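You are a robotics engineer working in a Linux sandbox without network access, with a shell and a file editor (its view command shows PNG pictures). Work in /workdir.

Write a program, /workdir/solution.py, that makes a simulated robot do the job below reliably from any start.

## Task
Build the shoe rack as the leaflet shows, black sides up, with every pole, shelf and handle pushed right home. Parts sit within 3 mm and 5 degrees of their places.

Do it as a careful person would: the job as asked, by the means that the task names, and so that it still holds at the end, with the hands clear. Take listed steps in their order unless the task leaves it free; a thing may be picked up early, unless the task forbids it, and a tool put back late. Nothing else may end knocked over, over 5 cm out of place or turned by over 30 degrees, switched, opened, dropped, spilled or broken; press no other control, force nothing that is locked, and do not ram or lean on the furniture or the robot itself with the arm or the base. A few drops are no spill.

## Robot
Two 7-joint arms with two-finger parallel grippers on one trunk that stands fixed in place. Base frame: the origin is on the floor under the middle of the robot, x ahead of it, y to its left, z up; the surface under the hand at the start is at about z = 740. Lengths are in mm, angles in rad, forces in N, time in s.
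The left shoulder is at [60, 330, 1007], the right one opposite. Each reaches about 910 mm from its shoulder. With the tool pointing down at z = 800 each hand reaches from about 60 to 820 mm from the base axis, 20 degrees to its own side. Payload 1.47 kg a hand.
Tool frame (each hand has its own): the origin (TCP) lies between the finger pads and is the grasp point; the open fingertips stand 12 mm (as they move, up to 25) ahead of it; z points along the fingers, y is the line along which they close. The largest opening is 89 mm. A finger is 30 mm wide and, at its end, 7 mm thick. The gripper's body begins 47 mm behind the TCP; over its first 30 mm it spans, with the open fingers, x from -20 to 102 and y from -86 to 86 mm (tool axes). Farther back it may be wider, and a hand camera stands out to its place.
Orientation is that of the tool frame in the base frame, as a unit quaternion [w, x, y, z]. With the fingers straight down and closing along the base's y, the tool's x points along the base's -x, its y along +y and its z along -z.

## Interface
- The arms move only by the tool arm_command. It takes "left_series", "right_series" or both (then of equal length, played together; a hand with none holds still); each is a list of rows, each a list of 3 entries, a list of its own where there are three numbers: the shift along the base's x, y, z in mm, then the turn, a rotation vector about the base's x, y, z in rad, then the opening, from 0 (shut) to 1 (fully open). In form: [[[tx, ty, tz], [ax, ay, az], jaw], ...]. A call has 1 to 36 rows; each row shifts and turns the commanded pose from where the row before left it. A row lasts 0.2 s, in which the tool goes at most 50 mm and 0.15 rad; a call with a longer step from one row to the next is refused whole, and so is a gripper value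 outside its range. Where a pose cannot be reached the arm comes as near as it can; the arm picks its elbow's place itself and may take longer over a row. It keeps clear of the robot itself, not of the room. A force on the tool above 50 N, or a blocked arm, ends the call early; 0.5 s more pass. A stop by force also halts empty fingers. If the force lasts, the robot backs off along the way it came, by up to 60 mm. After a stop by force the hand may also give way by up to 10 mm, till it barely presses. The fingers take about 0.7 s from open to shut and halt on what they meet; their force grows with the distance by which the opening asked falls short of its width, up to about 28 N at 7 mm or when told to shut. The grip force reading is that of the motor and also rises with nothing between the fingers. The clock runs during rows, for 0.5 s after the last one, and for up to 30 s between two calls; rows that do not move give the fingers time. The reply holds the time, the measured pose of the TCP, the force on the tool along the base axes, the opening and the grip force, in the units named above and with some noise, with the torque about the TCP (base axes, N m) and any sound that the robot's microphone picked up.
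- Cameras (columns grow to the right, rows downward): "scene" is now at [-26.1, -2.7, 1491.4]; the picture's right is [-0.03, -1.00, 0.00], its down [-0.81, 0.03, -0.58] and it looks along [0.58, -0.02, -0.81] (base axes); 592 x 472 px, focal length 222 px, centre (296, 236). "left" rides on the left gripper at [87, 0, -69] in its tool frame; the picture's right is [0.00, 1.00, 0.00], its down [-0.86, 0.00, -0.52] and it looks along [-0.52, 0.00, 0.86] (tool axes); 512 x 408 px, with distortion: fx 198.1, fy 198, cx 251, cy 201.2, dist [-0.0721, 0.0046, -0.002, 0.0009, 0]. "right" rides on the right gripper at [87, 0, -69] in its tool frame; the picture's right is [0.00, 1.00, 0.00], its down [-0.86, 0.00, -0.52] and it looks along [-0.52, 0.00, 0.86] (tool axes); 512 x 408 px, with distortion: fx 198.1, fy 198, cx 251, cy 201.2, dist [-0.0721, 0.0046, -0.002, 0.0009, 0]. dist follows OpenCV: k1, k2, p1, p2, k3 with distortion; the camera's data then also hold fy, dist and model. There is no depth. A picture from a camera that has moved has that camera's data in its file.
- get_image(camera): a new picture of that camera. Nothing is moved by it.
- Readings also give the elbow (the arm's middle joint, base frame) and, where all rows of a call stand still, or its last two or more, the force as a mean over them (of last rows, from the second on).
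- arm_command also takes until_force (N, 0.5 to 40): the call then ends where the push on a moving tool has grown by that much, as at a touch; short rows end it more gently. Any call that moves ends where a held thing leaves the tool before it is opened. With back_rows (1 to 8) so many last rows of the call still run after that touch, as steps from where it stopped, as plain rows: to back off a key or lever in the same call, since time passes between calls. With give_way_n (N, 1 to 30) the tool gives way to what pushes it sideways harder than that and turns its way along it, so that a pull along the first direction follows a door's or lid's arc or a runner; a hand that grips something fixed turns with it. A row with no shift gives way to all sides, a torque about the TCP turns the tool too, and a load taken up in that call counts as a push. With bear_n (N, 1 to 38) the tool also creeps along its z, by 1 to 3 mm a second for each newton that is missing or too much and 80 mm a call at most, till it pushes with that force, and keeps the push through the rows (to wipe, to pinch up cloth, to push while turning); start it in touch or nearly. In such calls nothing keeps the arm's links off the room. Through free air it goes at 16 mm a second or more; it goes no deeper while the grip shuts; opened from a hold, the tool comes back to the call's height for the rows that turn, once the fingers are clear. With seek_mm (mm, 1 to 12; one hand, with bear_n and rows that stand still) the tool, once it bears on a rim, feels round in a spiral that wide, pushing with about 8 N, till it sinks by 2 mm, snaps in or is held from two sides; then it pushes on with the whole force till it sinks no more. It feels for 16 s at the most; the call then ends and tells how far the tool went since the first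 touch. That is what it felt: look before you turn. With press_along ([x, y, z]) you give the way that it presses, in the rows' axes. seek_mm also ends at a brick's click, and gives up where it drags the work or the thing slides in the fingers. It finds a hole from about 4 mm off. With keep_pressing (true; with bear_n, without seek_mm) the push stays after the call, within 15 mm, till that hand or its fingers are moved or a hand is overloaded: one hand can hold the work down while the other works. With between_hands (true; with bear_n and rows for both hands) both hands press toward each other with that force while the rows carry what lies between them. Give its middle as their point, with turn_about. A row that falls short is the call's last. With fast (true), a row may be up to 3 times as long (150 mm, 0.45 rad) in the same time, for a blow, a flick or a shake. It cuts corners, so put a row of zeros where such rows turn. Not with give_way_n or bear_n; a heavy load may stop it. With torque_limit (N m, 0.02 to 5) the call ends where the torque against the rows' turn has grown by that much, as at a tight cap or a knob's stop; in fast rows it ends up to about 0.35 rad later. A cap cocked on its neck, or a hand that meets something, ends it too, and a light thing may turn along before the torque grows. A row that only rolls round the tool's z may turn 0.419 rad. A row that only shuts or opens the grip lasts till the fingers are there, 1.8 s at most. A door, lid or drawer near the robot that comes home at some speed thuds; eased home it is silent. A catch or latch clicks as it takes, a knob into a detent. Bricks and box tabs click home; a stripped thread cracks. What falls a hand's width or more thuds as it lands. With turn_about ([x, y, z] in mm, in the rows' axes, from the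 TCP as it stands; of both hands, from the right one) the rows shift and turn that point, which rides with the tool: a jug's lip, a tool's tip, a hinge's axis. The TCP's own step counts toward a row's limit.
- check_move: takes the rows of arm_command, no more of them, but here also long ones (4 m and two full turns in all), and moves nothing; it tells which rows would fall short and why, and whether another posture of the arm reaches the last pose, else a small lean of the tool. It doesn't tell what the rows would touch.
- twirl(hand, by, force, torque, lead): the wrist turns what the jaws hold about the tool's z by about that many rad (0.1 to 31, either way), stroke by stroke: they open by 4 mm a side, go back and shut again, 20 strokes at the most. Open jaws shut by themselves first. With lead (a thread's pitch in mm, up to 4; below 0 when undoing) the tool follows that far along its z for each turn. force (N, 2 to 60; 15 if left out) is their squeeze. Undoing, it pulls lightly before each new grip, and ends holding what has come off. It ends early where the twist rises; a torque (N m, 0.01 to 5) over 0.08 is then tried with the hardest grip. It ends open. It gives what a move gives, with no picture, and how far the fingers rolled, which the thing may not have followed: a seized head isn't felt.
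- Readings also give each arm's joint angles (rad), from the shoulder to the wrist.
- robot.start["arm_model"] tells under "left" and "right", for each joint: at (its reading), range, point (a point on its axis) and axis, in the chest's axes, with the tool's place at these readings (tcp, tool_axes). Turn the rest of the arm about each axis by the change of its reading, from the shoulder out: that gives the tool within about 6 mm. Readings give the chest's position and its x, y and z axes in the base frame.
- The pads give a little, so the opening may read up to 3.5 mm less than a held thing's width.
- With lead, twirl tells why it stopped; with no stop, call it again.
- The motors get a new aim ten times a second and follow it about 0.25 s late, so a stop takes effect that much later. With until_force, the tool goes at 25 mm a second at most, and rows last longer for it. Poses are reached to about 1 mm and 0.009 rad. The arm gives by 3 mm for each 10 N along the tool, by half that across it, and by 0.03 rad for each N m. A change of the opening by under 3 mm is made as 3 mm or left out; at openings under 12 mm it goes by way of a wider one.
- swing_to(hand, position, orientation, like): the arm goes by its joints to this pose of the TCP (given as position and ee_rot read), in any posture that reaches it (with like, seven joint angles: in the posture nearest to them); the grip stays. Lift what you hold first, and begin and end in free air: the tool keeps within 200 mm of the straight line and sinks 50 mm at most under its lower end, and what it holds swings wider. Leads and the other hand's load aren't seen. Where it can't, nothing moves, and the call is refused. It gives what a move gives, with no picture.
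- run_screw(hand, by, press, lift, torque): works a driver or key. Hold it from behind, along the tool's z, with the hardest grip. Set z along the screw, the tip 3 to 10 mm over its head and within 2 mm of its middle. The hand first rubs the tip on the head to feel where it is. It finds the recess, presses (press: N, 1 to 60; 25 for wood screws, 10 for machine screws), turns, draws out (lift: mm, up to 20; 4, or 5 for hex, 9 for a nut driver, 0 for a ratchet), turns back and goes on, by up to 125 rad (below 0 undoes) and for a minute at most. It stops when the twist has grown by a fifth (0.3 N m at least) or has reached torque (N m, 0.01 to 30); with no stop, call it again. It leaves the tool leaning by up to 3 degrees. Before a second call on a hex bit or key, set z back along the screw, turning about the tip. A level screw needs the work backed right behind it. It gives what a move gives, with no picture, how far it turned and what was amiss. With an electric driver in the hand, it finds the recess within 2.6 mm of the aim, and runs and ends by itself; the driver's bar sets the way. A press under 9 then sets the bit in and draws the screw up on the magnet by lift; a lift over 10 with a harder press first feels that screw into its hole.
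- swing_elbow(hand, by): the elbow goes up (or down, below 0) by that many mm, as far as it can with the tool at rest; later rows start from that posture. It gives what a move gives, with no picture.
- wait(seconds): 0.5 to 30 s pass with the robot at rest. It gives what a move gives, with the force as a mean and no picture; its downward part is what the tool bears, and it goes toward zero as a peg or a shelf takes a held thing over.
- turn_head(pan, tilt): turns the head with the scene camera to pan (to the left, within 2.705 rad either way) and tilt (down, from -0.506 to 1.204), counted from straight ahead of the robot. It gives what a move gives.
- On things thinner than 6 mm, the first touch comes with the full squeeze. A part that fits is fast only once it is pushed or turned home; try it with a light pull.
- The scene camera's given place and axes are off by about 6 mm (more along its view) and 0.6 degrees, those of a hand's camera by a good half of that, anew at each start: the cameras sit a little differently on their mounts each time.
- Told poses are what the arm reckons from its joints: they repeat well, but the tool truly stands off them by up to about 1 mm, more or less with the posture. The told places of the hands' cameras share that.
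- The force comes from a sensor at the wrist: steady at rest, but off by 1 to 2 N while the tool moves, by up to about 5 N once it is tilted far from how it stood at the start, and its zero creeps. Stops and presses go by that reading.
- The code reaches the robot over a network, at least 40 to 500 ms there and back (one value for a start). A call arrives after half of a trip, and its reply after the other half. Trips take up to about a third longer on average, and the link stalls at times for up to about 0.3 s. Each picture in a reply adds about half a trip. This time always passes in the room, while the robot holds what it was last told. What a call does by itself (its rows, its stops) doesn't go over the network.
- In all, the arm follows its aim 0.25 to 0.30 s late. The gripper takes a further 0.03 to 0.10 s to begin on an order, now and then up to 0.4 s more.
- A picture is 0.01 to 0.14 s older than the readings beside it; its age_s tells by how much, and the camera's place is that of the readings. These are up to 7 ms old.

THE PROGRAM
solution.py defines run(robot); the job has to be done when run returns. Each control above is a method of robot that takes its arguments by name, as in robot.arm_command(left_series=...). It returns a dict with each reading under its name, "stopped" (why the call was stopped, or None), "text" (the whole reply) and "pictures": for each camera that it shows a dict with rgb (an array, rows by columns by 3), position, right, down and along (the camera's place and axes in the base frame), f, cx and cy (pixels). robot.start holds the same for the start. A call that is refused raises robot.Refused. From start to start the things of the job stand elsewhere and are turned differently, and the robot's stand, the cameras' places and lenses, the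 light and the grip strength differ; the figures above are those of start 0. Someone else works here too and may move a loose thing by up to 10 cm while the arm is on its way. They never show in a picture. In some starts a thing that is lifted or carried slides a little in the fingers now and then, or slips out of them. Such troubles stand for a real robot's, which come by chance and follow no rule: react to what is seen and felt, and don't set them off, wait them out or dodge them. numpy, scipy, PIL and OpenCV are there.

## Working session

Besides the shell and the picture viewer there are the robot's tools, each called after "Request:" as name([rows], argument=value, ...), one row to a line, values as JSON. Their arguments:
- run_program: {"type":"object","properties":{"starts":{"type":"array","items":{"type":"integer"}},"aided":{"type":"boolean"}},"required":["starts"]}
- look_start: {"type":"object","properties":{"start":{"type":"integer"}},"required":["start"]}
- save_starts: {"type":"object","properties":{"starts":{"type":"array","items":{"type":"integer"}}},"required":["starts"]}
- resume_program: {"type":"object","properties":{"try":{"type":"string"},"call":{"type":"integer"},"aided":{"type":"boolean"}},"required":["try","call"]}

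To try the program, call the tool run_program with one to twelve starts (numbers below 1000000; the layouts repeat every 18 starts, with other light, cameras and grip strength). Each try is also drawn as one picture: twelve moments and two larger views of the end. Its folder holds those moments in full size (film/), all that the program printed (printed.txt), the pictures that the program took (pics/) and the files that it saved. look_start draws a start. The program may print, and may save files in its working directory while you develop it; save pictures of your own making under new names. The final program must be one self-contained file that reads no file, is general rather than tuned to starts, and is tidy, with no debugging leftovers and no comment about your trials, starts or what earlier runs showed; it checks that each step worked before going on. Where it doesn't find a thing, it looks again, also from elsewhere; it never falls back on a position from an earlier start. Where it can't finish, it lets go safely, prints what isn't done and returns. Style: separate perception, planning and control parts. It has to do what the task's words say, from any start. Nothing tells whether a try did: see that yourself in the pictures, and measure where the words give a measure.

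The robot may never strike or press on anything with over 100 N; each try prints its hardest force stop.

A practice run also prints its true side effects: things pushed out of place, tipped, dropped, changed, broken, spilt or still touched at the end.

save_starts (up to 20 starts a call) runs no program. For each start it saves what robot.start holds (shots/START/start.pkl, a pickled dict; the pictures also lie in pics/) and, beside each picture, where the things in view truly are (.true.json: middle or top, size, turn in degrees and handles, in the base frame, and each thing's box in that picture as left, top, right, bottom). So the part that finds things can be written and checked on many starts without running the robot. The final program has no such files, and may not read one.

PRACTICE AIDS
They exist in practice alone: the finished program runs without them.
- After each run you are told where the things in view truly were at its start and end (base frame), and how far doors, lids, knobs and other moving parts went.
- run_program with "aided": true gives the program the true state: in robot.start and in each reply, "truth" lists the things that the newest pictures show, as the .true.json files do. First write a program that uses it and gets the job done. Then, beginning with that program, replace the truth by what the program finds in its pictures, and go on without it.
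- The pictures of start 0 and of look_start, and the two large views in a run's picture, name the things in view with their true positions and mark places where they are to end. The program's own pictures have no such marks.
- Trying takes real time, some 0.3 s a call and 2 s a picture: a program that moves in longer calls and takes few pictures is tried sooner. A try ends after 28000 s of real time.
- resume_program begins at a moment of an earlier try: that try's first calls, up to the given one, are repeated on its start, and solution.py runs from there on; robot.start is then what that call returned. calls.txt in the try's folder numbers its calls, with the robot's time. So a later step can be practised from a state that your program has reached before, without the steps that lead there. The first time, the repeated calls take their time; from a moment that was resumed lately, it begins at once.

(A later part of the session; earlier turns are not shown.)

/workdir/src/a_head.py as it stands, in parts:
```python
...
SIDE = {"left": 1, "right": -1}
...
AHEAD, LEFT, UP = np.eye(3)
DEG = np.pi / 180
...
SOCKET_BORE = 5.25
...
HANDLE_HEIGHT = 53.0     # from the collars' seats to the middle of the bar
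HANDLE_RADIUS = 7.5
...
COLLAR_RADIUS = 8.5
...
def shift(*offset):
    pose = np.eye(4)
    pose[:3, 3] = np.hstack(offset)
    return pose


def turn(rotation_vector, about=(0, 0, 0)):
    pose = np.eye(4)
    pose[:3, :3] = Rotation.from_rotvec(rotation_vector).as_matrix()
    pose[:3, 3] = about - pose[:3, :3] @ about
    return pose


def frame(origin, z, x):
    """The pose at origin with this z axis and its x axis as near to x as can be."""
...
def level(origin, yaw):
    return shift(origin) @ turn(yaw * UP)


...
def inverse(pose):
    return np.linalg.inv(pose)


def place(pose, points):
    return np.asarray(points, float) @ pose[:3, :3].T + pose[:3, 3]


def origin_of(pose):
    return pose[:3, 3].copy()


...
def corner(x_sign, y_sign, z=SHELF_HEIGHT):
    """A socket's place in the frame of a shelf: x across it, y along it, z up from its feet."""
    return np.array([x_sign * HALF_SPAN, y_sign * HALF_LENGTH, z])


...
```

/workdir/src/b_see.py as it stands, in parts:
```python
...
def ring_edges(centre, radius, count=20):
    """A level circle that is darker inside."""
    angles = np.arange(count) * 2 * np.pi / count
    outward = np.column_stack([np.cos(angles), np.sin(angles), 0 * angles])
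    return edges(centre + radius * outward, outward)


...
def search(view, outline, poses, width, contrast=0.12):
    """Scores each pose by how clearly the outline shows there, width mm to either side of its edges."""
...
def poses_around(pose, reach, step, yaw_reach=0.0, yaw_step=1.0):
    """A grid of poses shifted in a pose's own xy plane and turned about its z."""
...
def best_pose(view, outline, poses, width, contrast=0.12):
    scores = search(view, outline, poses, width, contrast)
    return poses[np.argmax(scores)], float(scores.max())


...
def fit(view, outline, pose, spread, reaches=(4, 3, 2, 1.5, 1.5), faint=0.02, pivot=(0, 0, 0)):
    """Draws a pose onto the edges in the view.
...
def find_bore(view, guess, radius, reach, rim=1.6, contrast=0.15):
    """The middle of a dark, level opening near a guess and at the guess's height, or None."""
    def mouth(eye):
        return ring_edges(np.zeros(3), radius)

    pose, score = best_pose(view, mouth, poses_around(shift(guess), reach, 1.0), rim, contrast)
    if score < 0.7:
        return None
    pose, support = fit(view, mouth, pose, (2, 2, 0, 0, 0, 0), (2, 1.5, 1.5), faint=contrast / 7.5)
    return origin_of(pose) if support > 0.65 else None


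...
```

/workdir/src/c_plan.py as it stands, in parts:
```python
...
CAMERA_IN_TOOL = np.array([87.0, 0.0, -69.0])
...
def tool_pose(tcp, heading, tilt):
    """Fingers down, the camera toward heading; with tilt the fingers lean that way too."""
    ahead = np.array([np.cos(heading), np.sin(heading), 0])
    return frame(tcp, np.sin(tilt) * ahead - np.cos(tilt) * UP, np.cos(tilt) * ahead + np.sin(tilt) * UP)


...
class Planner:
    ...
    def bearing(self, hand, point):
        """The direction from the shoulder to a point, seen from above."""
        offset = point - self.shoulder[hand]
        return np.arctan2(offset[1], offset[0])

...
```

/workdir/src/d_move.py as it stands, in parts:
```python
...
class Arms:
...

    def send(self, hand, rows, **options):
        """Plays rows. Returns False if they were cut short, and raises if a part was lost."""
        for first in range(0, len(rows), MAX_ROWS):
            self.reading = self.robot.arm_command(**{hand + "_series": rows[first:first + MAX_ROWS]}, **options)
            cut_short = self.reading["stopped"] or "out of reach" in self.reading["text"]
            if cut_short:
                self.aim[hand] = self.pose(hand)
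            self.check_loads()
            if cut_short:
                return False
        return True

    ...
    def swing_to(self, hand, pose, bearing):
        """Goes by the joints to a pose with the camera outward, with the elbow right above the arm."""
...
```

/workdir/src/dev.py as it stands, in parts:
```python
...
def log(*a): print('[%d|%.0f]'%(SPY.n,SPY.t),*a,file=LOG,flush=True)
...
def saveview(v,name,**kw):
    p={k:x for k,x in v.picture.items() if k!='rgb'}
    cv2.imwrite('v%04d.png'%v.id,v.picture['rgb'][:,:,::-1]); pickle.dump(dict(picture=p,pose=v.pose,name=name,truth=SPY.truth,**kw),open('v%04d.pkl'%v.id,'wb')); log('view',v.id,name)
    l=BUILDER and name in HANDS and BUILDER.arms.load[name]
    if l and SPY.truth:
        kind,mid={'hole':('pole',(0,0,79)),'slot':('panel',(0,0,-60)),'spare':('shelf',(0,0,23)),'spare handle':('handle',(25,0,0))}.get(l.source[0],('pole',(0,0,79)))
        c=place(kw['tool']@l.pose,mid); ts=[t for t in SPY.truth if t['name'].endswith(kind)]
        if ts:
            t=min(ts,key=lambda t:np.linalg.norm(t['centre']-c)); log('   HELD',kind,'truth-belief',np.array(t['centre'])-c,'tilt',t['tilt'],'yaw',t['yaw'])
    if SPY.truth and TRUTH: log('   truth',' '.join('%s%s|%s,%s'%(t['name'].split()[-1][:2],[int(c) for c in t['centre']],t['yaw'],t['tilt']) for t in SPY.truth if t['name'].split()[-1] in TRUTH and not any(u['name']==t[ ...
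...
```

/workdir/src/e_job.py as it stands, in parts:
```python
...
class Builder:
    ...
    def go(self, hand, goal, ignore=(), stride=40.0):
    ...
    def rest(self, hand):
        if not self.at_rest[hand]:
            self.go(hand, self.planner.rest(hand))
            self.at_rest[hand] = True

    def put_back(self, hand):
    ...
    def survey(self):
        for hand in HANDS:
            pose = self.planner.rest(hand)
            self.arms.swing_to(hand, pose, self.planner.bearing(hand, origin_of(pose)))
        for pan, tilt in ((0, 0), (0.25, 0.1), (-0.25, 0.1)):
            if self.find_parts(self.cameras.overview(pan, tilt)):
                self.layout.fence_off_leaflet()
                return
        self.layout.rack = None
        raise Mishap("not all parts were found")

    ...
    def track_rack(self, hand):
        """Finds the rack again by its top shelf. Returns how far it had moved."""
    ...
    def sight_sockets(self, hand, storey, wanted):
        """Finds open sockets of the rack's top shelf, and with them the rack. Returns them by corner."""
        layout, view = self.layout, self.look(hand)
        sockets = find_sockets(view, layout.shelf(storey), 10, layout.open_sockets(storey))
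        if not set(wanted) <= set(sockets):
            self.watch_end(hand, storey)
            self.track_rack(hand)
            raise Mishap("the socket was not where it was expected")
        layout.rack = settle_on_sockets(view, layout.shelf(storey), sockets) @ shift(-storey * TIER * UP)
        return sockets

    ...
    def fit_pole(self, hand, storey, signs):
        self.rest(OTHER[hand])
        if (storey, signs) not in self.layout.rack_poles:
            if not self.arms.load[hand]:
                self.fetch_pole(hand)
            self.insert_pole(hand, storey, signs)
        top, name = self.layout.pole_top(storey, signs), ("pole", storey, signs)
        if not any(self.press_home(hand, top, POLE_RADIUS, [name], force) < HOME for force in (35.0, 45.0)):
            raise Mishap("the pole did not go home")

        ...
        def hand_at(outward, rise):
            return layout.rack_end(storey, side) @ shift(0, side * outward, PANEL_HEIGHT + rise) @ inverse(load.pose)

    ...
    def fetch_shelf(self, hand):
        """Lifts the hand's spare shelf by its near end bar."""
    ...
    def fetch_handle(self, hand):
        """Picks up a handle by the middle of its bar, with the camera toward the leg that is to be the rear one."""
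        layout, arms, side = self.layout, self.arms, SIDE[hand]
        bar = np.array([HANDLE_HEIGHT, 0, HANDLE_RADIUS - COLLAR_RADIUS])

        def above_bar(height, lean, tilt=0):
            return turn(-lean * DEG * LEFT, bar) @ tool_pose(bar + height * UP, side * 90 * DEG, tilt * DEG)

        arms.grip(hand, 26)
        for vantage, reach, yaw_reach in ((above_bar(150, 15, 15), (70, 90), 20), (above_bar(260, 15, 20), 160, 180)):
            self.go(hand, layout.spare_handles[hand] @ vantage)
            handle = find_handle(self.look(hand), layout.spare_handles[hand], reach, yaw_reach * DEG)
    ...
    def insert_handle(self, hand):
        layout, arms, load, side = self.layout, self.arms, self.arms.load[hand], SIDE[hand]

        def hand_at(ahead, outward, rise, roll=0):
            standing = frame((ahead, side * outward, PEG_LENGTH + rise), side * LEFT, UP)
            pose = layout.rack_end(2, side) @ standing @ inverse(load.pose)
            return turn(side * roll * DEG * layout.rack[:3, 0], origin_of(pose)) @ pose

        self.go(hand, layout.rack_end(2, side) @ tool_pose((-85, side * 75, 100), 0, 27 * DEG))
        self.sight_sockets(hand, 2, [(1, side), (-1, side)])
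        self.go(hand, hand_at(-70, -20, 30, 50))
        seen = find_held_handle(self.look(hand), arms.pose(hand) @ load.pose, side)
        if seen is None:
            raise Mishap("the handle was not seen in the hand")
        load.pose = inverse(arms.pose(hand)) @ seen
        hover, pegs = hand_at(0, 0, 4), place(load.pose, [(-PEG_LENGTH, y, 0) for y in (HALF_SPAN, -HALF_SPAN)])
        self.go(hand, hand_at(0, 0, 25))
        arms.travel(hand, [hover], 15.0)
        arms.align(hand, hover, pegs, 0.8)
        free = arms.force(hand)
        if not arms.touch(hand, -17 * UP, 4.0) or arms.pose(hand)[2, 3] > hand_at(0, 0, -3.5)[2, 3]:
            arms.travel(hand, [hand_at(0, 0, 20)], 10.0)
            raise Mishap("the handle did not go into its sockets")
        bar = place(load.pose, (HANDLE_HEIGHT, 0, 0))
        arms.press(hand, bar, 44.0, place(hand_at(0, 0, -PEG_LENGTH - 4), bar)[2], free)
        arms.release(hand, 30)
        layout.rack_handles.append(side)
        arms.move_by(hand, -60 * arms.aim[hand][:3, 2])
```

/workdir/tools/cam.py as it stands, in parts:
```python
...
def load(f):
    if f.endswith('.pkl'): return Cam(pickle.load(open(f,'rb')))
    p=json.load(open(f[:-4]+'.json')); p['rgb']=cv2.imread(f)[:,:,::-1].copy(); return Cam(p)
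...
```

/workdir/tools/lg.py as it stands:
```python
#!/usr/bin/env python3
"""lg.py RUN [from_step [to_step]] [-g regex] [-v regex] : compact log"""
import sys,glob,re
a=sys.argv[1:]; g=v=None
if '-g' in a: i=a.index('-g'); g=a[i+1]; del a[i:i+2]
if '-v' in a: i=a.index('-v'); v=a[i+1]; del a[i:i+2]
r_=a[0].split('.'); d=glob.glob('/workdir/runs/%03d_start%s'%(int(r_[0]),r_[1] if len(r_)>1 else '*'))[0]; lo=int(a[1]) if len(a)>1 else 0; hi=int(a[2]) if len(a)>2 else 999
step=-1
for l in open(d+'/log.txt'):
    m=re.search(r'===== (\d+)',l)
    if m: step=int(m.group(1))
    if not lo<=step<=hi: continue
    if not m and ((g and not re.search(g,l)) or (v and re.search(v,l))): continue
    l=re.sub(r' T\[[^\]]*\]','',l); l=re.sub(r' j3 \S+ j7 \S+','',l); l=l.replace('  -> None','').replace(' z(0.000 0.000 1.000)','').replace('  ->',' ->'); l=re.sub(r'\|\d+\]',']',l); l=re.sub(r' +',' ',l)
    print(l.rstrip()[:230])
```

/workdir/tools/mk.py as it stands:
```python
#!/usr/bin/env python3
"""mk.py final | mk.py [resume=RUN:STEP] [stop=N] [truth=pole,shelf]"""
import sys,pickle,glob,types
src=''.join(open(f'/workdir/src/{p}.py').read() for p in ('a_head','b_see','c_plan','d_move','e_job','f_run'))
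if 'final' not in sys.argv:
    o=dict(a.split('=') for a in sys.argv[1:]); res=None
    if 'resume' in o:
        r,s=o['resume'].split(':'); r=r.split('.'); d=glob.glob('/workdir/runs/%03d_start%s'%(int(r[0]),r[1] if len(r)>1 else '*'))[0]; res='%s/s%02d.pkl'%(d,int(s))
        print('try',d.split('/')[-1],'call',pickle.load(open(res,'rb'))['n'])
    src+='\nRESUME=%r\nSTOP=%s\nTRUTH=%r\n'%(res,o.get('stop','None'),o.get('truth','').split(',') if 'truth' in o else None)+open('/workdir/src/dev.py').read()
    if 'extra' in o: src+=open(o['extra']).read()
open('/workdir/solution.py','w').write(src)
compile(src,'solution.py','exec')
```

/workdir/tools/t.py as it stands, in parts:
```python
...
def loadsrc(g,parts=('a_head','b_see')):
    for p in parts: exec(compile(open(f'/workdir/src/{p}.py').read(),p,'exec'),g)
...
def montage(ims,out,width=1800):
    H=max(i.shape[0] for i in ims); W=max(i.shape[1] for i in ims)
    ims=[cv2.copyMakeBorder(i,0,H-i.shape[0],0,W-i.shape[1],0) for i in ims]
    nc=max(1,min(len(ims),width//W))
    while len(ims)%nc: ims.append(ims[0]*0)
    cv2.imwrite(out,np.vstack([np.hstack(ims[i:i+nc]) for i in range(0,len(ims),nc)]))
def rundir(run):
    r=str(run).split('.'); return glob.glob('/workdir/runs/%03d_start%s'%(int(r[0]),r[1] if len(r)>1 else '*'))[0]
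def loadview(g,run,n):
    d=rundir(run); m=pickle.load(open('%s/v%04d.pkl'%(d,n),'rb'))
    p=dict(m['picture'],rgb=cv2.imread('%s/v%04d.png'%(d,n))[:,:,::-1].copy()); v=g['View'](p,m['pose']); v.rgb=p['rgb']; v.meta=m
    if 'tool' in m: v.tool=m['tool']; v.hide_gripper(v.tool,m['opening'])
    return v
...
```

```bash
cd /workdir; tools/lg.py 34.2 17 17 -g 'HELD|find_held|EXC' | cut -c1-200; tools/lg.py 34.3 16 16 | head -40 | cut -c1-200; for s in 1 2 3; do echo $s; tools/lg.py 34.$s -g 'HELD' -v '=====' | grep HELD | awk '{printf "%s ", $0} END{print ""}' | sed 's/HELD//g; s/truth-belief//g; s/tilt//g; s/yaw [-0-9.]*//g; s/  */ /g' ; done
```

```text
[563] ===== 17 left handle
[582] HELD handle truth-belief [ 0.4 -0.3 0.2] tilt 94 yaw -171.0
[586] HELD handle truth-belief [ 1. 0.2 -0.4] tilt 50 yaw 88.0
[586] find_held_handle
[586] EXC Mishap('the handle was not seen in the hand')
[586] ===== 17 left handle
[589] HELD handle truth-belief [0.1 0.2 0.7] tilt 95 yaw -170.0
[592] HELD handle truth-belief [0.1 0.4 0.7] tilt 50 yaw 88.0
[592] find_held_handle
[592] EXC Mishap('the handle was not seen in the hand')
[592] ===== 17 left handle
[595] HELD handle truth-belief [ 0.7 -0.7 0.5] tilt 95 yaw -171.0
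[598] HELD handle truth-belief [ 0.3 0.1 -0.2] tilt 50 yaw 88.0
[598] find_held_handle
[598] EXC Mishap('the handle was not seen in the hand')
[598] ===== 17 left handle
[602] HELD handle truth-belief [ 0.2 -0.9 0.4] tilt 94 yaw -171.0
[605] HELD handle truth-belief [0.9 0.3 0.8] tilt 50 yaw 88.0
[605] find_held_handle
[605] EXC Mishap('the handle was not seen in the hand')
[605] ===== 17 left handle
[608] HELD handle truth-belief [ 0. -0.7 1.8] tilt 94 yaw -171.0
[611] HELD handle truth-belief [0.7 0.1 0.7] tilt 50 yaw 88.0
[611] find_held_handle -> <437.6 154.5 1176.7 y-91.81 z(0.018 0.674 0.738)>
[473] ===== 16 shelf 3
[473] best_stance -> (-0.284, 0.349)
[473] route [(406, 229, 1307)] gap 49 stretch 546
[474] travel left at <405.7 227.9 1307.4 y-16.24 z(0.329 -0.095 -0.940)> F[ 0. -0.2 0.3] o24.1 sw-7
[475] grip -> 60.100 left at <405.5 228.0 1307.1 y-16.24 z(0.329 -0.095 -0.940)> F[-0.3 -0.1 0.4] o60.1 sw-7
[475] best_stance -> (0.427, 0.349)
[475] route [(399, -176, 1307)] gap 155 stretch 551
[476] travel right at <348.2 -288.9 1244.1 y3.40 z(0.168 0.043 -0.985)> F[ 0.4 -0.1 0.5] o24.1 sw1
[478] travel right at <399.9 -175.6 1307.4 y24.41 z(0.303 0.146 -0.942)> F[-0.2 -0.3 0.2] o24.1 sw-5
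[479] grip -> 60.100 right at <400.0 -175.6 1307.4 y24.41 z(0.303 0.146 -0.942)> F[ 0.1 -0.3 0. ] o60.1 sw-5
[480] view 480 right
[480] truth sh[482, 33, 763]|-92.0,0 sh[483, 33, 935]|-92.0,0 po[590, 232, 1022]|-91.0,0 po[387, 238, 1022]|-42.0,0 po[590, 232, 849]|-33.0,0 po[387, 239, 849]|-34.0,0 pa[489, 236, 846]|-92.0,0 pa[476
[480] find_on_table -> (<481.2 23.6 911.0 y-1.62>, 0.948)
[480] find_shelf_outline -> (<481.5 35.2 911.0 y-1.57>, 0.602)
[480] track_rack -> 2.901
[480] route [(284, -432, 890)] gap 72 stretch 551
[481] travel right at <361.4 -262.1 1167.4 y-14.31 z(0.308 -0.052 -0.950)> F[ 0. -0.2 -0.3] o60.1 sw-15
[482] travel right at <323.0 -348.2 1028.0 y-52.84 z(0.187 -0.212 -0.959)> F[-0.3 -0.6 0.2] o60.1 sw-20
[483] travel right at <284.3 -433.0 889.2 y-90.65 z(-0.003 -0.254 -0.967)> F[ 0.1 -0.4 0.4] o60.1 sw-16
[484] view 484 right
[484] truth sh[482, 33, 763]|-92.0,0 sh[483, 33, 935]|-92.0,0 po[590, 232, 1022]|-91.0,0 po[387, 238, 1022]|-42.0,0 po[590, 232, 849]|-33.0,0 po[387, 239, 849]|-34.0,0 pa[489, 236, 846]|-92.0,0 pa[476
[484] find_on_table -> (<491.6 -451.8 740.0 y-90.62>, 0.607)
[484] find_shelf_outline -> (<504.2 -452.0 740.0 y-90.50>, 0.393)
[484] find_sockets -> {(-1, -1):[ 302.6 -348.5 786. ], (1, -1):[ 300.2 -552.1 786. ]}
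[484] find_shelf -> (<504.4 -452.8 740.0 y-90.67>, {(-1, -1):[ 302.6 -348.5 786. ], (1, -1):[ 300.2 -552.1 786. ]})
[485] grip -> 20.900 right at <284.4 -433.1 889.5 y-90.50 z(-0.001 -0.258 -0.966)> F[ 0. -0.1 0.4] o20.9 sw-16
[485] route [(297, -450, 806)] gap 41 stretch 192
[486] travel right at <296.9 -451.3 804.9 y-90.79 z(0.120 0.003 -0.993)> F[-0.3 0. 0. ] o20.9 sw1
[487] view 487 right
[487] truth sh[482, 33, 763]|-92.0,0 sh[483, 33, 935]|-92.0,0 po[590, 232, 1022]|-91.0,0 po[387, 238, 1022]|-42.0,0 po[590, 232, 849]|-33.0,0 po[387, 239, 849]|-34.0,0 pa[489, 236, 846]|-92.0,0 pa[476
[487] find_sockets -> {}
[487] EXC Mishap('the shelf was no longer where it had been seen')
[487] ===== 16 shelf 3
[487] best_stance -> (-0.278, 0.349)
[487] route [(405, 231, 1307)] gap 189 stretch 546
[488] travel left at <404.4 231.3 1307.2 y-15.78 z(0.330 -0.091 -0.940)> F[-0.3 -0.2 0.4] o60.1 sw-7
[489] grip -> 60.100 left at <404.4 231.1 1307.3 y-15.78 z(0.330 -0.091 -0.940)> F[-0.2 -0.2 0.4] o60.1 sw-7
[489] best_stance -> (0.432, 0.349)
[489] route [(400, -173, 1307)] gap -2 stretch 551
[490] travel right at <331.3 -359.2 972.8 y-53.32 z(0.214 -0.002 -0.977)> F[ 0.2 -0.5 0.2] o20.9 sw-3
1
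[72] pole [-0.3 0.5 -0.1] 0 [75] pole [-0.7 -0.7 -0.3] 1 [102] pole [-0.7 0.5 0.1] 1 [105] pole [-0.8 -0.3 0.3] 1 [142] pole [-0.8 -1.6 0.5] 1 [146] pole [-1.3 -1.9 -0.5] 0 [176] pole [ 0.2 1.7 -0.3] 2 [180] pole [ 0.9 0.1 -0.5] 2 [213] panel [-0.8 0.8 0.1] 0 [232] panel [ 0.7 0. -0.1] 0 
2
[72] pole [-1.2 0.1 0.3] 1 [74] pole [-1.1 0.5 0.6] 1 [102] pole [-0.6 0.7 -0.1] 1 [105] pole [-1.2 0.5 -0.6] 1 [135] pole [0.8 0.2 0.7] 1 [138] pole [-0.2 0.6 0.1] 0 [169] pole [ 0.7 2.2 -0.1] 2 [173] pole [ 3. 0.6 -0.3] 2 [204] panel [ 0.5 -0.9 -0.4] 0 [224] panel [ 1.1 -1.2 0.5] 1 [330] pole [ 1.4 0.6 -0.4] 0 [333] pole [ 0.4 -1.3 -0.2] 0 [359] pole [-1.3 -0. -0.2] 1 [362] pole [-1. 0.4 -0.6] 1 [393] pole [ 3.1 0. -0.7] 1 [395] pole [ 2.9 0.7 -0.5] 1 [424] pole [ 4.5 -0.5 -0.7] 1 [426] pole [ 3.4 0.1 -0.9] 1 [453] panel [ 0.3 -0.6 1.1] 0 [472] panel [ 0.7 -0.4 -0.5] 0 [582] handle [ 0.4 -0.3 0.2] 94 [586] handle [ 1. 0.2 -0.4] 50 [589] handle [0.1 0.2 0.7] 95 [592] handle [0.1 0.4 0.7] 50 [595] handle [ 0.7 -0.7 0.5] 95 [598] handle [ 0.3 0.1 -0.2] 50 [602] handle [ 0.2 -0.9 0.4] 94 [605] handle [0.9 0.3 0.8] 50 [608] handle [ 0. -0.7 1.8] 94 [611] handle [0.7 0.1 0.7] 50 [680] handle [ 93.4 506. -61.2] 0 [683] handle [ 81.5 411.5 -42.5] 0 
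3
[70] pole [-0.4 1.7 -0. ] 1 [74] pole [-0.6 -0.1 0.5] 1 [102] pole [-0.3 1.2 0.5] 1 [105] pole [-2.1 -0.1 -0.6] 1 [136] pole [ 0.3 -0.8 -0.2] 0 [141] pole [ 0.1 -0.4 -0.5] 1 [169] pole [ 0.5 1.2 -0.2] 2 [172] pole [1.5 0.6 0.3] 2 [201] panel [-0. -0.4 0.2] 0 [220] panel [0.3 0.4 0.3] 0 [319] pole [ 0.7 -1.3 -0.4] 2 [322] pole [0.8 0.2 0.2] 1 [346] pole [-1.3 1.2 0.6] 1 [348] pole [-1. -0.3 0.1] 1 [384] pole [-0.5 -1.9 -0.5] 0 [386] pole [ 0.3 -1.2 -0.2] 1 [415] pole [ 2.3 -0.6 -0.5] 2 [417] pole [ 3.3 -0.7 0.2] 2 [450] panel [ 0.3 -0.7 0.4] 0 [468] panel [ 2.3 -0.8 1.7] 0 [593] handle [-0.3 -0.4 0.3] 94 [597] handle [-0.4 0.4 0.9] 50 [668] handle [ 94.2 507.3 -62.3] 0 [672] handle [ 83.1 409.5 -39.6] 0 Exception ignored on flushing sys.stdout:
BrokenPipeError: [Errno 32] Broken pipe
```

```bash
cd /workdir; grep -A14 '===== 9' runs/034_start2/log.txt | tail -3 | cut -c1-220;  awk '/===== 9/{f=1} f&&/route|travel left|raise_el|align left/{print}' runs/034_start2/log.txt | sed -n 6,16p | cut -c1-220; echo; awk '/===== 9/{f=1} f&&/route|travel left|raise_el|align left/{print}' runs/034_start1/log.txt | sed -n 6,12p | cut -c1-220; sed -n 250,256p runs/034_start1/calls.txt | cut -c1-600; python3 - <<'E'
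import pickle,numpy as np
s=pickle.load(open('/workdir/shots/1/start.pkl','rb'))
print(s.keys()); m=s['arm_model']['left']
for k,v in m.items(): print(k,v)
E
```

```text
[238|387] find_on_table  -> (<503.4 -75.3 740.0 y-1.65 z(0.000 0.000 1.000)>, 0.843) 
[238|387] find_shelf_outline  -> (<503.4 -74.8 740.0 y-1.70 z(0.000 0.000 1.000)>, 0.718) 
[238|387] track_rack  -> 2.910 
[246|400] raise_elbow  -> None left at <263.9 410.4 805.1 y89.44 z(0.127 0.002 -0.992)> F[0.  0.2 0.1] T[-0.02, 0.04, 0.0] o20.8 j3 -0.83 j7 1.64 sw36
[247|400] raise_elbow  -> None left at <263.9 410.4 805.1 y89.44 z(0.127 0.002 -0.992)> F[-0.1  0.6  0. ] T[-0.09, 0.02, -0.01] o20.8 j3 -0.83 j7 1.64 sw36
[271|436] route [(509, -274, 991)] gap 60 stretch 420
[285|455] route [(520, 125, 991)] gap 60 stretch 471
[287|458] raise_elbow  -> None left at <520.3 124.1 990.5 y-24.25 z(0.077 -0.041 -0.996)> F[-0.3  0.5  0.2] T[-0.09, -0.02, 0.0] o0.0 j3 -1.83 j7 0.09 sw8
[298|472] route [(509, -274, 991)] gap 60 stretch 420
[308|486] route [(520, 125, 991)] gap 60 stretch 464
[318|500] route [(300, -513, 1180)] gap 9 stretch 477
[322|507] route [(520, 125, 1031), (659, 27, 1031), (664, 24, 939)] gap 11 stretch 615
[324|511] raise_elbow  -> None left at <664.0 24.7 938.8 y3.22 z(0.175 0.011 -0.985)> F[-0.2  0.5  0.7] T[-0.07, -0.01, -0.02] o30.0 j3 -2.12 j7 0.94 sw43
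[325|512] raise_elbow  -> None left at <663.8 24.5 938.5 y3.23 z(0.175 0.009 -0.985)> F[-0.4  0.5  0.5] T[-0.06, -0.04, -0.01] o30.0 j3 -2.11 j7 0.94 sw44

[255|406] route [(456, -209, 1136)] gap 189 stretch 423
[257|408] route [(446, 190, 1136)] gap 24 stretch 421
[259|411] raise_elbow  -> None left at <336.3 356.6 933.7 y54.30 z(0.198 0.080 -0.977)> F[ 0.3 -0.3  0. ] T[0.04, 0.02, 0.03] o20.9 j3 2.92 j7 1.12 sw14
[261|414] raise_elbow  -> None left at <391.9 273.2 1034.9 y17.84 z(0.292 -0.002 -0.956)> F[-0.5 -0.5  0.1] T[0.05, -0.07, 0.05] o20.9 j3 2.94 j7 0.69 sw13
[264|418] route [(292, 424, 890)] gap 83 stretch 421
[267|423] raise_elbow  -> None left at <343.6 345.4 971.9 y53.23 z(0.187 0.219 -0.958)> F[ 0.5 -0.3  0.3] T[0.03, 0.06, 0.05] o60.1 j3 2.90 j7 1.35 sw16
[269|426] raise_elbow  -> None left at <292.4 423.6 889.8 y89.83 z(0.000 0.261 -0.965)> F[-0.2 -0.6  0. ] T[0.09, -0.05, 0.01] o60.1 j3 2.74 j7 1.82 sw21
250 400.3 s swing_elbow
251 400.6 s get_image
252 402.6 s arm_command
253 404.0 s arm_command
254 404.9 s arm_command
255 405.8 s arm_command
256 406.8 s arm_command
dict_keys(['stopped', 'text', 'clock', 'left_position', 'left_ee_rot', 'left_contact_force', 'left_wrist_torque', 'left_opening', 'left_finger_force', 'left_joint angles', 'left_elbow', 'right_position', 'right_ee_rot', 'right_contact_force', 'right_wrist_torque', 'right_opening', 'right_finger_force', 'right_joint angles', 'right_elbow', 'chest position', 'chest axes', 'head pan, tilt', 'pictures', 'arm_model'])
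at [0.68347, -0.25464, -0.24836, 2.16962, -0.06685, 1.21964, -2.67559]
range [[-3.05433, 3.05433], [-2.02458, 2.05949], [-3.05433, 3.05433], [-0.05236, 3.15905], [-3.05433, 3.05433], [-1.65806, 3.10669], [-3.05433, 3.05433]]
point [[60.0, 330.0, 0.0], [60.0, 330.0, 0.0], [2.8, 376.6, 283.6], [49.1, 355.5, 296.4], [362.6, 203.8, 251.2], [362.6, 203.8, 251.2], [430.5, 169.7, 154.2]]
axis [[0.0, 0.0, -1.0], [0.6315, 0.7754, 0.0], [0.1953, -0.159, -0.9678], [0.4276, 0.9018, -0.0619], [-0.8391, 0.4215, 0.3438], [0.4491, 0.8935, 0.0008], [-0.0005, -0.0006, 1.0]]
slides [False, False, False, False, False, False, False]
tcp [430.6, 169.8, 4.4]
tool_axes [[-1.0, -0.0002, -0.0005], [-0.0002, 1.0, 0.0006], [0.0005, 0.0006, -1.0]]
```

```bash
cd /workdir; for s in 1 2 3; do python3 - <<E
import re
out=[];step=None;cur={}
for l in open('runs/034_start$s/log.txt'):
    m=re.search(r'===== (\d+)',l)
    if m: step=int(m.group(1))
    m=re.search(r'(left|right) at .* j3 (\S+)',l)
    if m: cur.setdefault((step,m.group(1)[0]),[]).append(float(m.group(2)))
for h in 'lr': print(h,' '.join('%d:%.1f..%.1f'%(k[0],min(v),max(v)) for k,v in cur.items() if k[1]==h))
E
done
cat > tmp/h.py <<'E'
import sys; sys.path.insert(0,'tools'); from t import *
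G=globals(); loadsrc(G,('a_head','b_see','c_plan'))
ims=[]
for run,n in (('34.2',586),('34.2',611),('34.3',597),('34.3',487)):
    v=loadview(G,run,n); ims.append(cv2.resize(v.rgb[::-1,::-1,::-1],None,fx=1.6,fy=1.6))
montage(ims,'tmp/a.png')
E
python3 tmp/h.py
```

```text
l 0:-0.0..-0.0 1:-0.0..3.0 2:2.6..2.9 3:2.2..2.9 4:2.0..3.0 5:2.7..2.8 8:2.3..2.8 9:2.5..2.9
r 0:-0.0..-0.0 1:-0.1..-0.1 2:-0.1..0.9 3:0.0..0.0 5:0.0..0.5 6:0.3..0.5 7:0.3..0.4 8:-0.1..-0.1 9:-0.1..0.2
l 0:-0.0..-0.0 1:-0.0..1.2 2:-0.0..-0.0 3:-0.0..0.3 4:0.2..0.3 5:-0.1..-0.1 8:-0.1..0.3 9:-1.9..0.4 10:-2.1..-0.3 11:-0.5..-0.3 12:-0.3..-0.3 15:-0.6..-0.3 16:-0.4..-0.3 17:-1.0..0.3 18:-0.4..-0.2
r 0:-0.0..-0.0 1:-0.2..-0.2 2:-0.1..0.9 3:-0.2..-0.2 5:-0.2..0.2 6:0.1..0.2 7:0.0..0.1 8:-0.2..-0.2 9:-0.1..0.1 10:-0.2..-0.0 12:-0.2..0.1 13:0.1..0.1 14:-0.1..0.1 15:-0.2..-0.2 16:-0.3..0.1 17:-0.2..-0.0 18:-0.9..1.1
l 0:-0.0..-0.0 1:-0.0..1.1 2:0.1..0.1 3:0.1..0.7 4:0.0..0.2 5:-0.2..-0.1 8:-0.2..0.1 9:-0.2..0.2 10:0.1..0.2 11:0.2..0.3 12:-0.1..0.1 15:-0.1..0.2 16:0.1..0.1 17:-0.9..0.9 18:-0.5..-0.2
r 0:-0.0..-0.0 1:-0.0..-0.0 2:-0.0..1.0 3:0.2..0.2 5:0.2..0.7 6:0.1..0.2 7:0.1..0.2 8:-0.2..-0.2 9:-0.0..0.1 10:-0.1..-0.1 12:-0.1..0.2 13:0.1..0.1 14:0.0..0.2 15:-0.1..-0.1 16:-0.1..0.3 17:-0.1..-0.1 18:-0.9..1.0
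```

View /workdir/tmp/a.png

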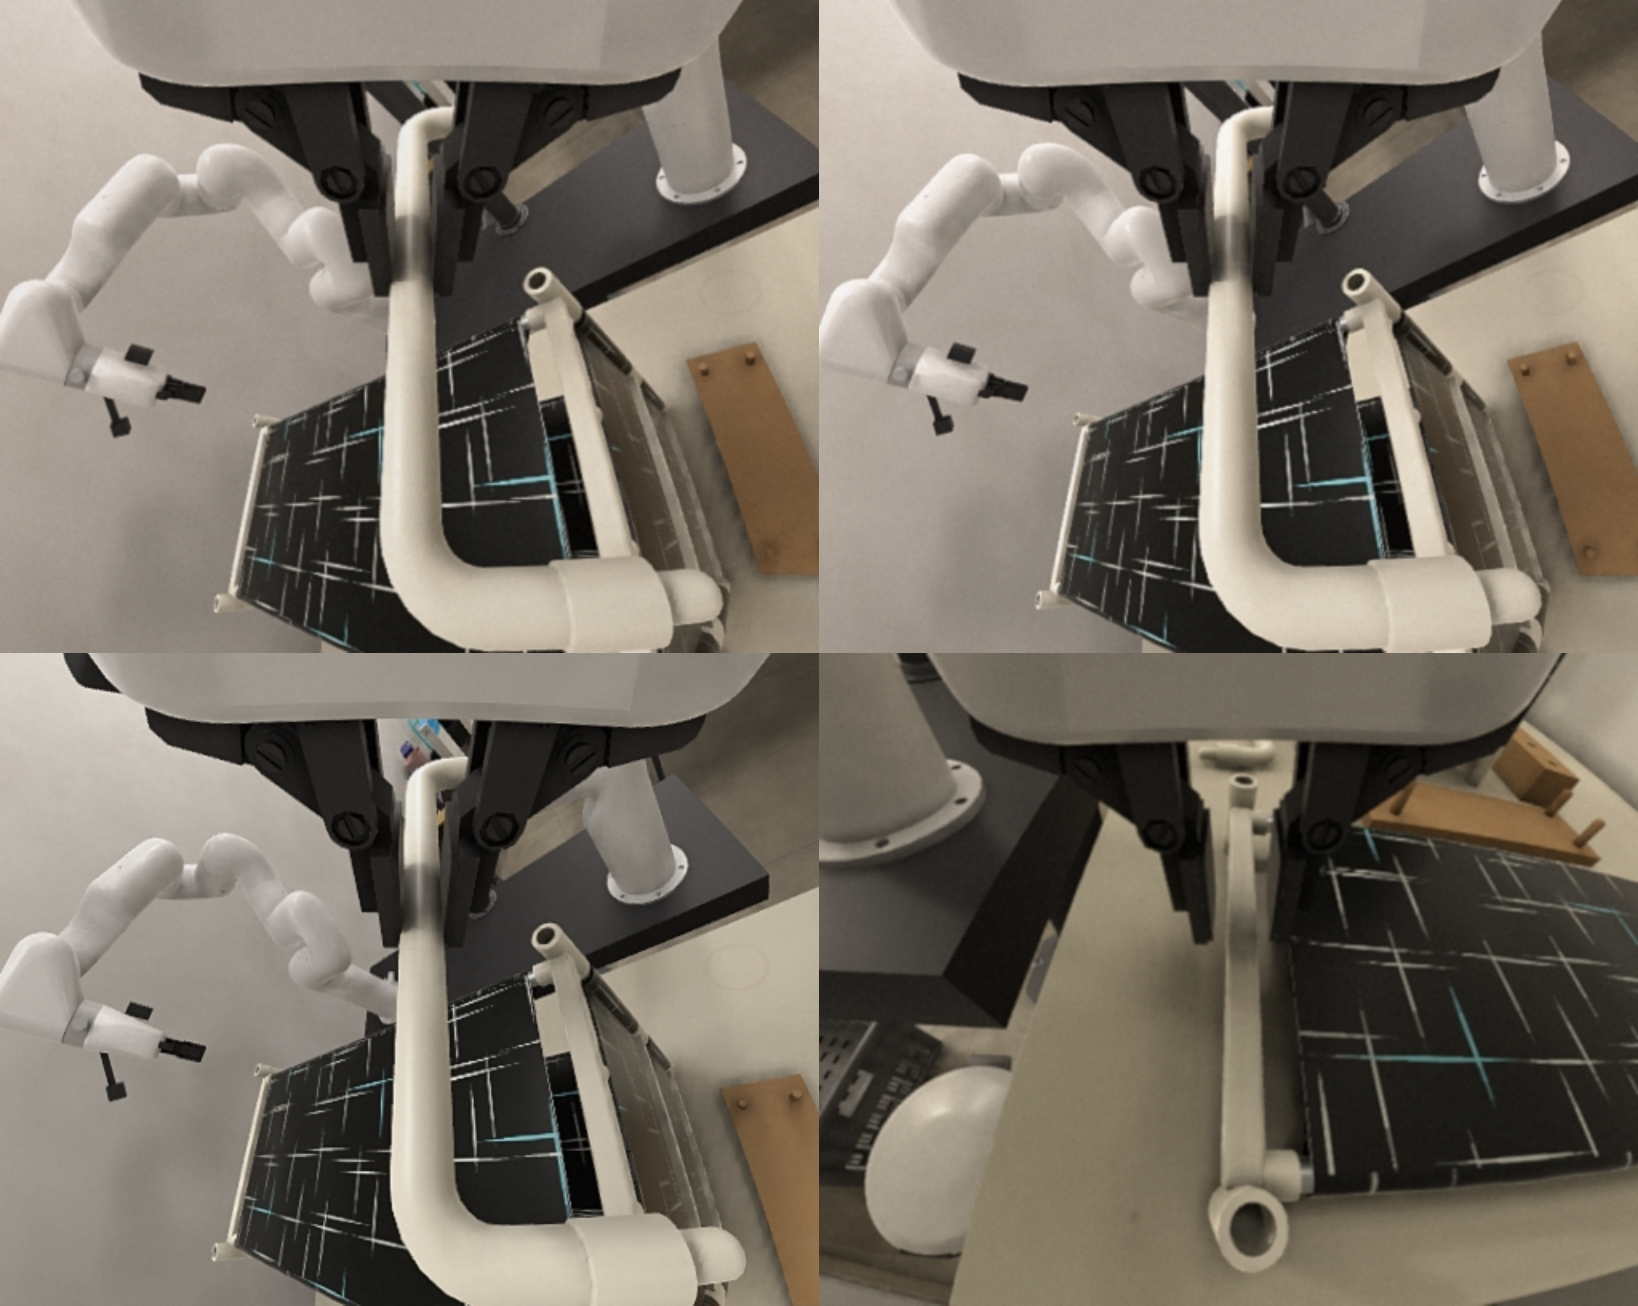

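```bash
cd /workdir; cat > tmp/vis2.py <<'E'
import sys,re; sys.path.insert(0,'tools'); from t import *
G=globals(); loadsrc(G,('a_head','b_see','c_plan'))
np.set_printoptions(precision=0,suppress=True,linewidth=200)
side=1
for off in (0,10):
 for lean in (3,12):
  bar=np.array([53,0,-1.]); hold=turn(-lean*DEG*LEFT,bar)@tool_pose(bar+19*UP+off*side*LEFT,side*90*DEG,0); lp=inverse(hold)
  for a,o,r,roll in [(-70,-20,30,50),(-70,-90,30,50),(-75,-100,20,45),(-75,-60,20,30)]:
    pose=frame((a,side*o,16+r),side*LEFT,UP)@inverse(lp); pose=turn(side*roll*DEG*AHEAD,origin_of(pose))@pose
    eye=place(pose,CAMERA_IN_TOOL); pts=place(pose@lp,[(-18,101.5,0),(0,90,0),(0,113,0),(35,90,0),(35,113,0)])
    d=pts-eye; hit=eye+d*((-16-eye[2])/d[:,2])[:,None]
    print(off,lean,(a,o,r,roll),hit[:,:2].ravel())
for run in ('34.1','34.2','34.3'):
    L=open(rundir(run)+'/log.txt').read().split('\n')
    for i,l in enumerate(L):
        if 'find_shelf ' in l and '->' in l and '<' in l: m=re.search(r'<(\S+) (\S+) (\S+) y(\S+)',l); shelf=level([float(m.group(k)) for k in (1,2,3)],float(m.group(4))*DEG)
        m=re.search(r'view (\d+) (left|right)',l)
        if m:
            v=loadview(G,run,int(m.group(1)))
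            if 20<v.meta['opening']<22 and v.tool[2,3]<815:
                s=SIDE[m.group(2)]; out=[]
                for c in (0.15,0.06,0.03):
                    mouth=lambda eye: ring_edges(np.zeros(3),SOCKET_BORE)
                    g=place(shelf,corner(1,s)); p,sc=best_pose(v,mouth,poses_around(shift(g),2,1.0),1.6,c); p2,sc2=best_pose(v,mouth,poses_around(shift(g),2,1.0),1.0,c)
                    b=find_bore(v,g,SOCKET_BORE,2,1.0,c)
                    out.append((round(sc,2),round(sc2,2),None if b is None else np.round(b-g,1).tolist()))
                print(run,m.group(1),out)
E
python3 tmp/vis2.py
```

```text
0 3 (-70, -20, 30, 50) [ 39.  38.  22.  13.  61.  13.  24. -55.  74. -55.]
0 3 (-70, -90, 30, 50) [  39.  -32.   22.  -57.   61.  -57.   24. -125.   74. -125.]
0 3 (-75, -100, 20, 45) [  32.  -51.   17.  -73.   53.  -73.   18. -141.   67. -141.]
0 3 (-75, -60, 20, 30) [  31.  -37.   17.  -61.   53.  -61.   19. -149.   76. -149.]
0 12 (-70, -20, 30, 50) [ 39.  30.  22.   3.  63.   3.  24. -78.  78. -78.]
0 12 (-70, -90, 30, 50) [  39.  -40.   22.  -67.   63.  -67.   24. -148.   78. -148.]
0 12 (-75, -100, 20, 45) [  33.  -57.   17.  -83.   55.  -83.   19. -164.   72. -164.]
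0 12 (-75, -60, 20, 30) [  32.  -42.   17.  -72.   56.  -72.   21. -190.   87. -190.]
10 3 (-70, -20, 30, 50) [ 34.  38.  15.  13.  54.  13.  12. -55.  62. -55.]
10 3 (-70, -90, 30, 50) [  34.  -32.   15.  -57.   54.  -57.   12. -125.   62. -125.]
10 3 (-75, -100, 20, 45) [  28.  -51.   11.  -73.   47.  -73.    7. -141.   56. -141.]
10 3 (-75, -60, 20, 30) [  28.  -37.   11.  -61.   47.  -61.    5. -149.   61. -149.]
10 12 (-70, -20, 30, 50) [ 34.  30.  15.   3.  55.   3.  10. -78.  65. -78.]
10 12 (-70, -90, 30, 50) [  34.  -40.   15.  -67.   55.  -67.   10. -148.   65. -148.]
10 12 (-75, -100, 20, 45) [  28.  -57.   11.  -83.   48.  -83.    6. -164.   59. -164.]
10 12 (-75, -60, 20, 30) [  28.  -42.   10.  -72.   49.  -72.    2. -190.   68. -190.]
34.2 248 [(1.0, 1.0, [-0.5, 0.0, 0.0]), (1.0, 1.0, [-0.5, 0.0, 0.0]), (1.0, 1.0, [-0.5, 0.0, 0.0])]
34.2 493 [(1.0, 1.0, [-0.5, -0.2, 0.0]), (1.0, 1.0, [-0.5, -0.2, 0.0]), (1.0, 1.0, [-0.5, -0.2, 0.0])]
34.3 238 [(1.0, 1.0, [0.6, -0.2, 0.0]), (1.0, 1.0, [0.6, -0.2, 0.0]), (1.0, 1.0, [0.6, -0.2, 0.0])]
34.3 487 [(1.0, 1.0, [-0.5, 0.0, 0.0]), (1.0, 1.0, [-0.5, 0.0, 0.0]), (1.0, 1.0, [-0.5, 0.0, 0.0])]
34.3 502 [(1.0, 1.0, [-0.2, -0.3, 0.0]), (1.0, 1.0, [-0.2, -0.3, 0.0]), (1.0, 1.0, [-0.2, -0.3, 0.0])]
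```

```bash
cd /workdir; python3 - <<'E'
p='src/e_job.py'; s=open(p).read()
s=s.replace("self.go(hand, hand_at(-70, -20, 30, 50))","self.go(hand, hand_at(-80, -100, 30, 50))")
s=s.replace("""        \"\"\"Picks up a handle by the middle of its bar, with""","""        \"\"\"Picks up a handle by its bar, with""")
s=s.replace("bar = np.array([HANDLE_HEIGHT, 0, HANDLE_RADIUS - COLLAR_RADIUS])","bar = np.array([HANDLE_HEIGHT, side * 8, HANDLE_RADIUS - COLLAR_RADIUS])")
s=s.replace('''            self.go(hand, self.planner.rest(hand))
            self.at_rest[hand] = True
''','''            pose = self.planner.rest(hand)
            self.go(hand, pose)
            if self.arms.is_twisted(hand):
                self.arms.swing_to(hand, pose, self.planner.bearing(hand, origin_of(pose)))
            self.at_rest[hand] = True
''')
s=s.replace('''                self.track_rack(hand)
                self.fetch_shelf(hand)''','''                self.track_rack(hand)
                self.rest(hand)
                self.fetch_shelf(hand)''')
open(p,'w').write(s)
p='src/d_move.py'; s=open(p).read()
s=s.replace('''    def send(self''','''    def is_twisted(self, hand):
        """Whether the upper arm has rolled far round, which it may when it passes through the upright."""
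        return abs(self.reading[hand + "_joint angles"][2]) > 0.7

    def send(self''')
open(p,'w').write(s)
p='src/b_see.py'; s=open(p).read()
s=s.replace('''        return None
    pose, support = fit(view, mouth''','''        return None
    pose, _ = best_pose(view, mouth, poses_around(pose, 2, 0.5), rim / 2, 2 * contrast)
    pose, support = fit(view, mouth''')
open(p,'w').write(s)
E
sed -i 's/find_bore(v,g,SOCKET_BORE,2,1.0,c)/find_bore(v,g,SOCKET_BORE,2,1.6,c)/' tmp/vis2.py; python3 tmp/vis2.py | tail -5; tools/lg.py 34.1 1 1 -g 'travel|raise|route' | head -50; grep -o 'left at.*' runs/034_start1/log.txt | head -40 | grep -o 'j3 [^ ]*' | tr '\n' ' '
```

```text
34.2 248 [(1.0, 1.0, [-0.5, 0.0, 0.0]), (1.0, 1.0, [-0.5, 0.0, 0.0]), (1.0, 1.0, [-0.5, 0.0, 0.0])]
34.2 493 [(1.0, 1.0, [-0.5, -0.2, 0.0]), (1.0, 1.0, [-0.5, -0.2, 0.0]), (1.0, 1.0, [-0.5, -0.2, 0.0])]
34.3 238 [(1.0, 1.0, [0.6, -0.2, 0.0]), (1.0, 1.0, [0.6, -0.2, 0.0]), (1.0, 1.0, [0.6, -0.2, 0.0])]
34.3 487 [(1.0, 1.0, [-0.5, 0.0, 0.0]), (1.0, 1.0, [-0.5, 0.0, 0.0]), (1.0, 1.0, [-0.5, 0.0, 0.0])]
34.3 502 [(1.0, 1.0, [-0.2, -0.3, 0.0]), (1.0, 1.0, [-0.2, -0.3, 0.0]), (1.0, 1.0, [-0.2, -0.3, 0.0])]
[3] ===== 1 checking the left camera
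[3] route [(300, -449, 1180)] gap 364 stretch 462
[4] travel right at <299.5 -449.5 1179.9 y-26.24 z(0.001 0.004 -1.000)> F[ 0.7 -0.3 -0.6] o88.8 sw6
[5] route [(478, 87, 1021)] gap 177 stretch 455
[6] travel left at <388.7 243.2 1099.7 y-6.62 z(0.162 -0.054 -0.985)> F[ 0.5 -0.2 -0.2] o0.0 sw-13
[7] travel left at <477.9 86.9 1021.3 y-30.25 z(0.294 -0.171 -0.940)> F[-0.2 0.1 0.1] o0.0 sw-7
[8] route [(522, 192, 968)] gap 80 stretch 453
[9] travel left at <493.2 122.4 1003.3 y1.59 z(0.264 -0.049 -0.963)> F[-0.5 -0.7 -0.4] o0.0 sw-7
[10] travel left at <507.9 156.8 984.7 y32.91 z(0.171 0.046 -0.984)> F[-0.2 -0.7 -0.1] o0.0 sw-3
[11] travel left at <523.4 192.8 966.8 y63.50 z(0.037 0.077 -0.996)> F[-0.2 -0.5 -0.4] o0.0 sw1
[12] route [(528, 137, 968)] gap 80 stretch 474
[13] travel left at <524.3 181.4 967.3 y30.40 z(0.074 0.047 -0.996)> F[-0.3 -0.5 -0.1] o0.0 sw1
[14] travel left at <525.2 169.8 967.4 y-3.33 z(0.086 -0.004 -0.996)> F[-0.1 -0.2 -0.2] o0.0 sw1
[15] travel left at <525.7 159.0 967.0 y-36.51 z(0.070 -0.050 -0.996)> F[-0.2 -0.5 -0.1] o0.0 sw1
[16] travel left at <527.2 147.5 966.8 y-69.62 z(0.036 -0.078 -0.996)> F[-0.4 -0.4 -0.2] o0.0 sw2
[17] travel left at <527.9 137.3 966.8 y-103.00 z(-0.019 -0.082 -0.996)> F[-0.2 -0.6 0. ] o0.0 sw6
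[18] route [(463, 235, 943)] gap 45 stretch 474
[19] travel left at <495.3 185.9 954.5 y-77.67 z(0.142 -0.324 -0.935)> F[-0.3 -0.2 -0.1] o0.0 sw-6
[20] travel left at <462.3 233.8 941.7 y-49.99 z(0.369 -0.441 -0.818)> F[ 0. -0.5 -0.4] o0.0 sw-10
[21] route [(530, 192, 949)] gap 45 stretch 455
[22] travel left at <496.7 212.1 945.7 y-27.10 z(0.247 -0.195 -0.949)> F[-0.1 -0.4 -0.2] o0.0 sw-12
[23] travel left at <529.4 190.7 948.5 y-7.00 z(-0.000 -0.004 -1.000)> F[-0.5 -0.4 0.1] o0.0 sw8
[24] route [(592, 28, 994)] gap 67 stretch 498
[25] travel left at <592.4 28.1 993.6 y-15.29 z(0.330 -0.090 -0.940)> F[-0.1 -0.5 0.3] o0.0 sw18
[26] route [(575, 93, 1003)] gap 95 stretch 498
[27] travel left at <575.5 92.4 1002.3 y-40.35 z(0.380 -0.321 -0.867)> F[-0.1 -0.3 -0.2] o0.0 sw9
[28] route [(443, 279, 994)] gap 96 stretch 420
[29] travel left at <442.4 278.5 993.5 y-3.48 z(0.344 -0.022 -0.939)> F[-0.3 -0.4 -0.4] o0.0 sw30
[30] raise_elbow left at <442.4 278.0 993.2 y-3.60 z(0.340 -0.023 -0.940)> F[ 0. -0.3 0.3] o0.0 sw3
j3 -0.00 j3 -0.00 j3 0.23 j3 0.44 j3 0.52 j3 0.55 j3 0.53 j3 0.53 j3 0.53 j3 0.53 j3 0.54 j3 0.66 j3 0.55 j3 0.39 j3 0.75 j3 0.98 j3 0.95 j3 1.59 j3 2.50 j3 3.05 j3 2.65 j3 2.88 j3 2.88 j3 2.55 j3 2.25 j3 2.60 j3 2.60 j3 2.60 j3 2.33 j3 2.67 j3 2.59 j3 2.59 j3 2.57 j3 2.56 j3 2.55 j3 2.62 j3 2.57 j3 2.57 j3 2.54 j3 2.52 
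```

```bash
cd /workdir; python3 - <<'E'
p='src/e_job.py'; s=open(p).read()
s=s.replace('''            if not self.arms.load[hand]:
                self.fetch_handle(hand)''','''            if not self.arms.load[hand]:
                self.rest(hand)
                self.fetch_handle(hand)''')
open(p,'w').write(s)
E
tools/mk.py resume=34.1:9 truth=pole,shelf,panel,handle; for s in 1 2 3; do tools/lg.py 34.$s 0 2 -g 'find_on_table|solve' | grep -v ===== | sed 's/.*, \(0\.[0-9]*\)).*/\1/' | tr '\n' ' '; echo; done
```

```text
try 034_start1 call 240
0.972 0.763 0.523 0.832 0.455 0.903 0.898 0.556 0.585 0.718 0.700 0.289 0.695 0.746 0.753 0.881 0.568 0.578 0.758 0.737 0.178 0.693 0.780 0.721 
0.994 0.753 0.555 0.967 0.360 0.798 0.892 0.555 0.590 0.705 0.705 0.213 0.686 0.731 0.721 0.937 0.585 0.587 0.938 0.827 0.272 0.694 0.742 0.716 
0.973 0.730 0.340 0.950 0.488 0.926 0.910 0.568 0.579 0.764 0.676 0.299 0.674 0.733 0.764 0.881 0.656 0.610 0.729 0.707 0.238 0.708 0.761 
```

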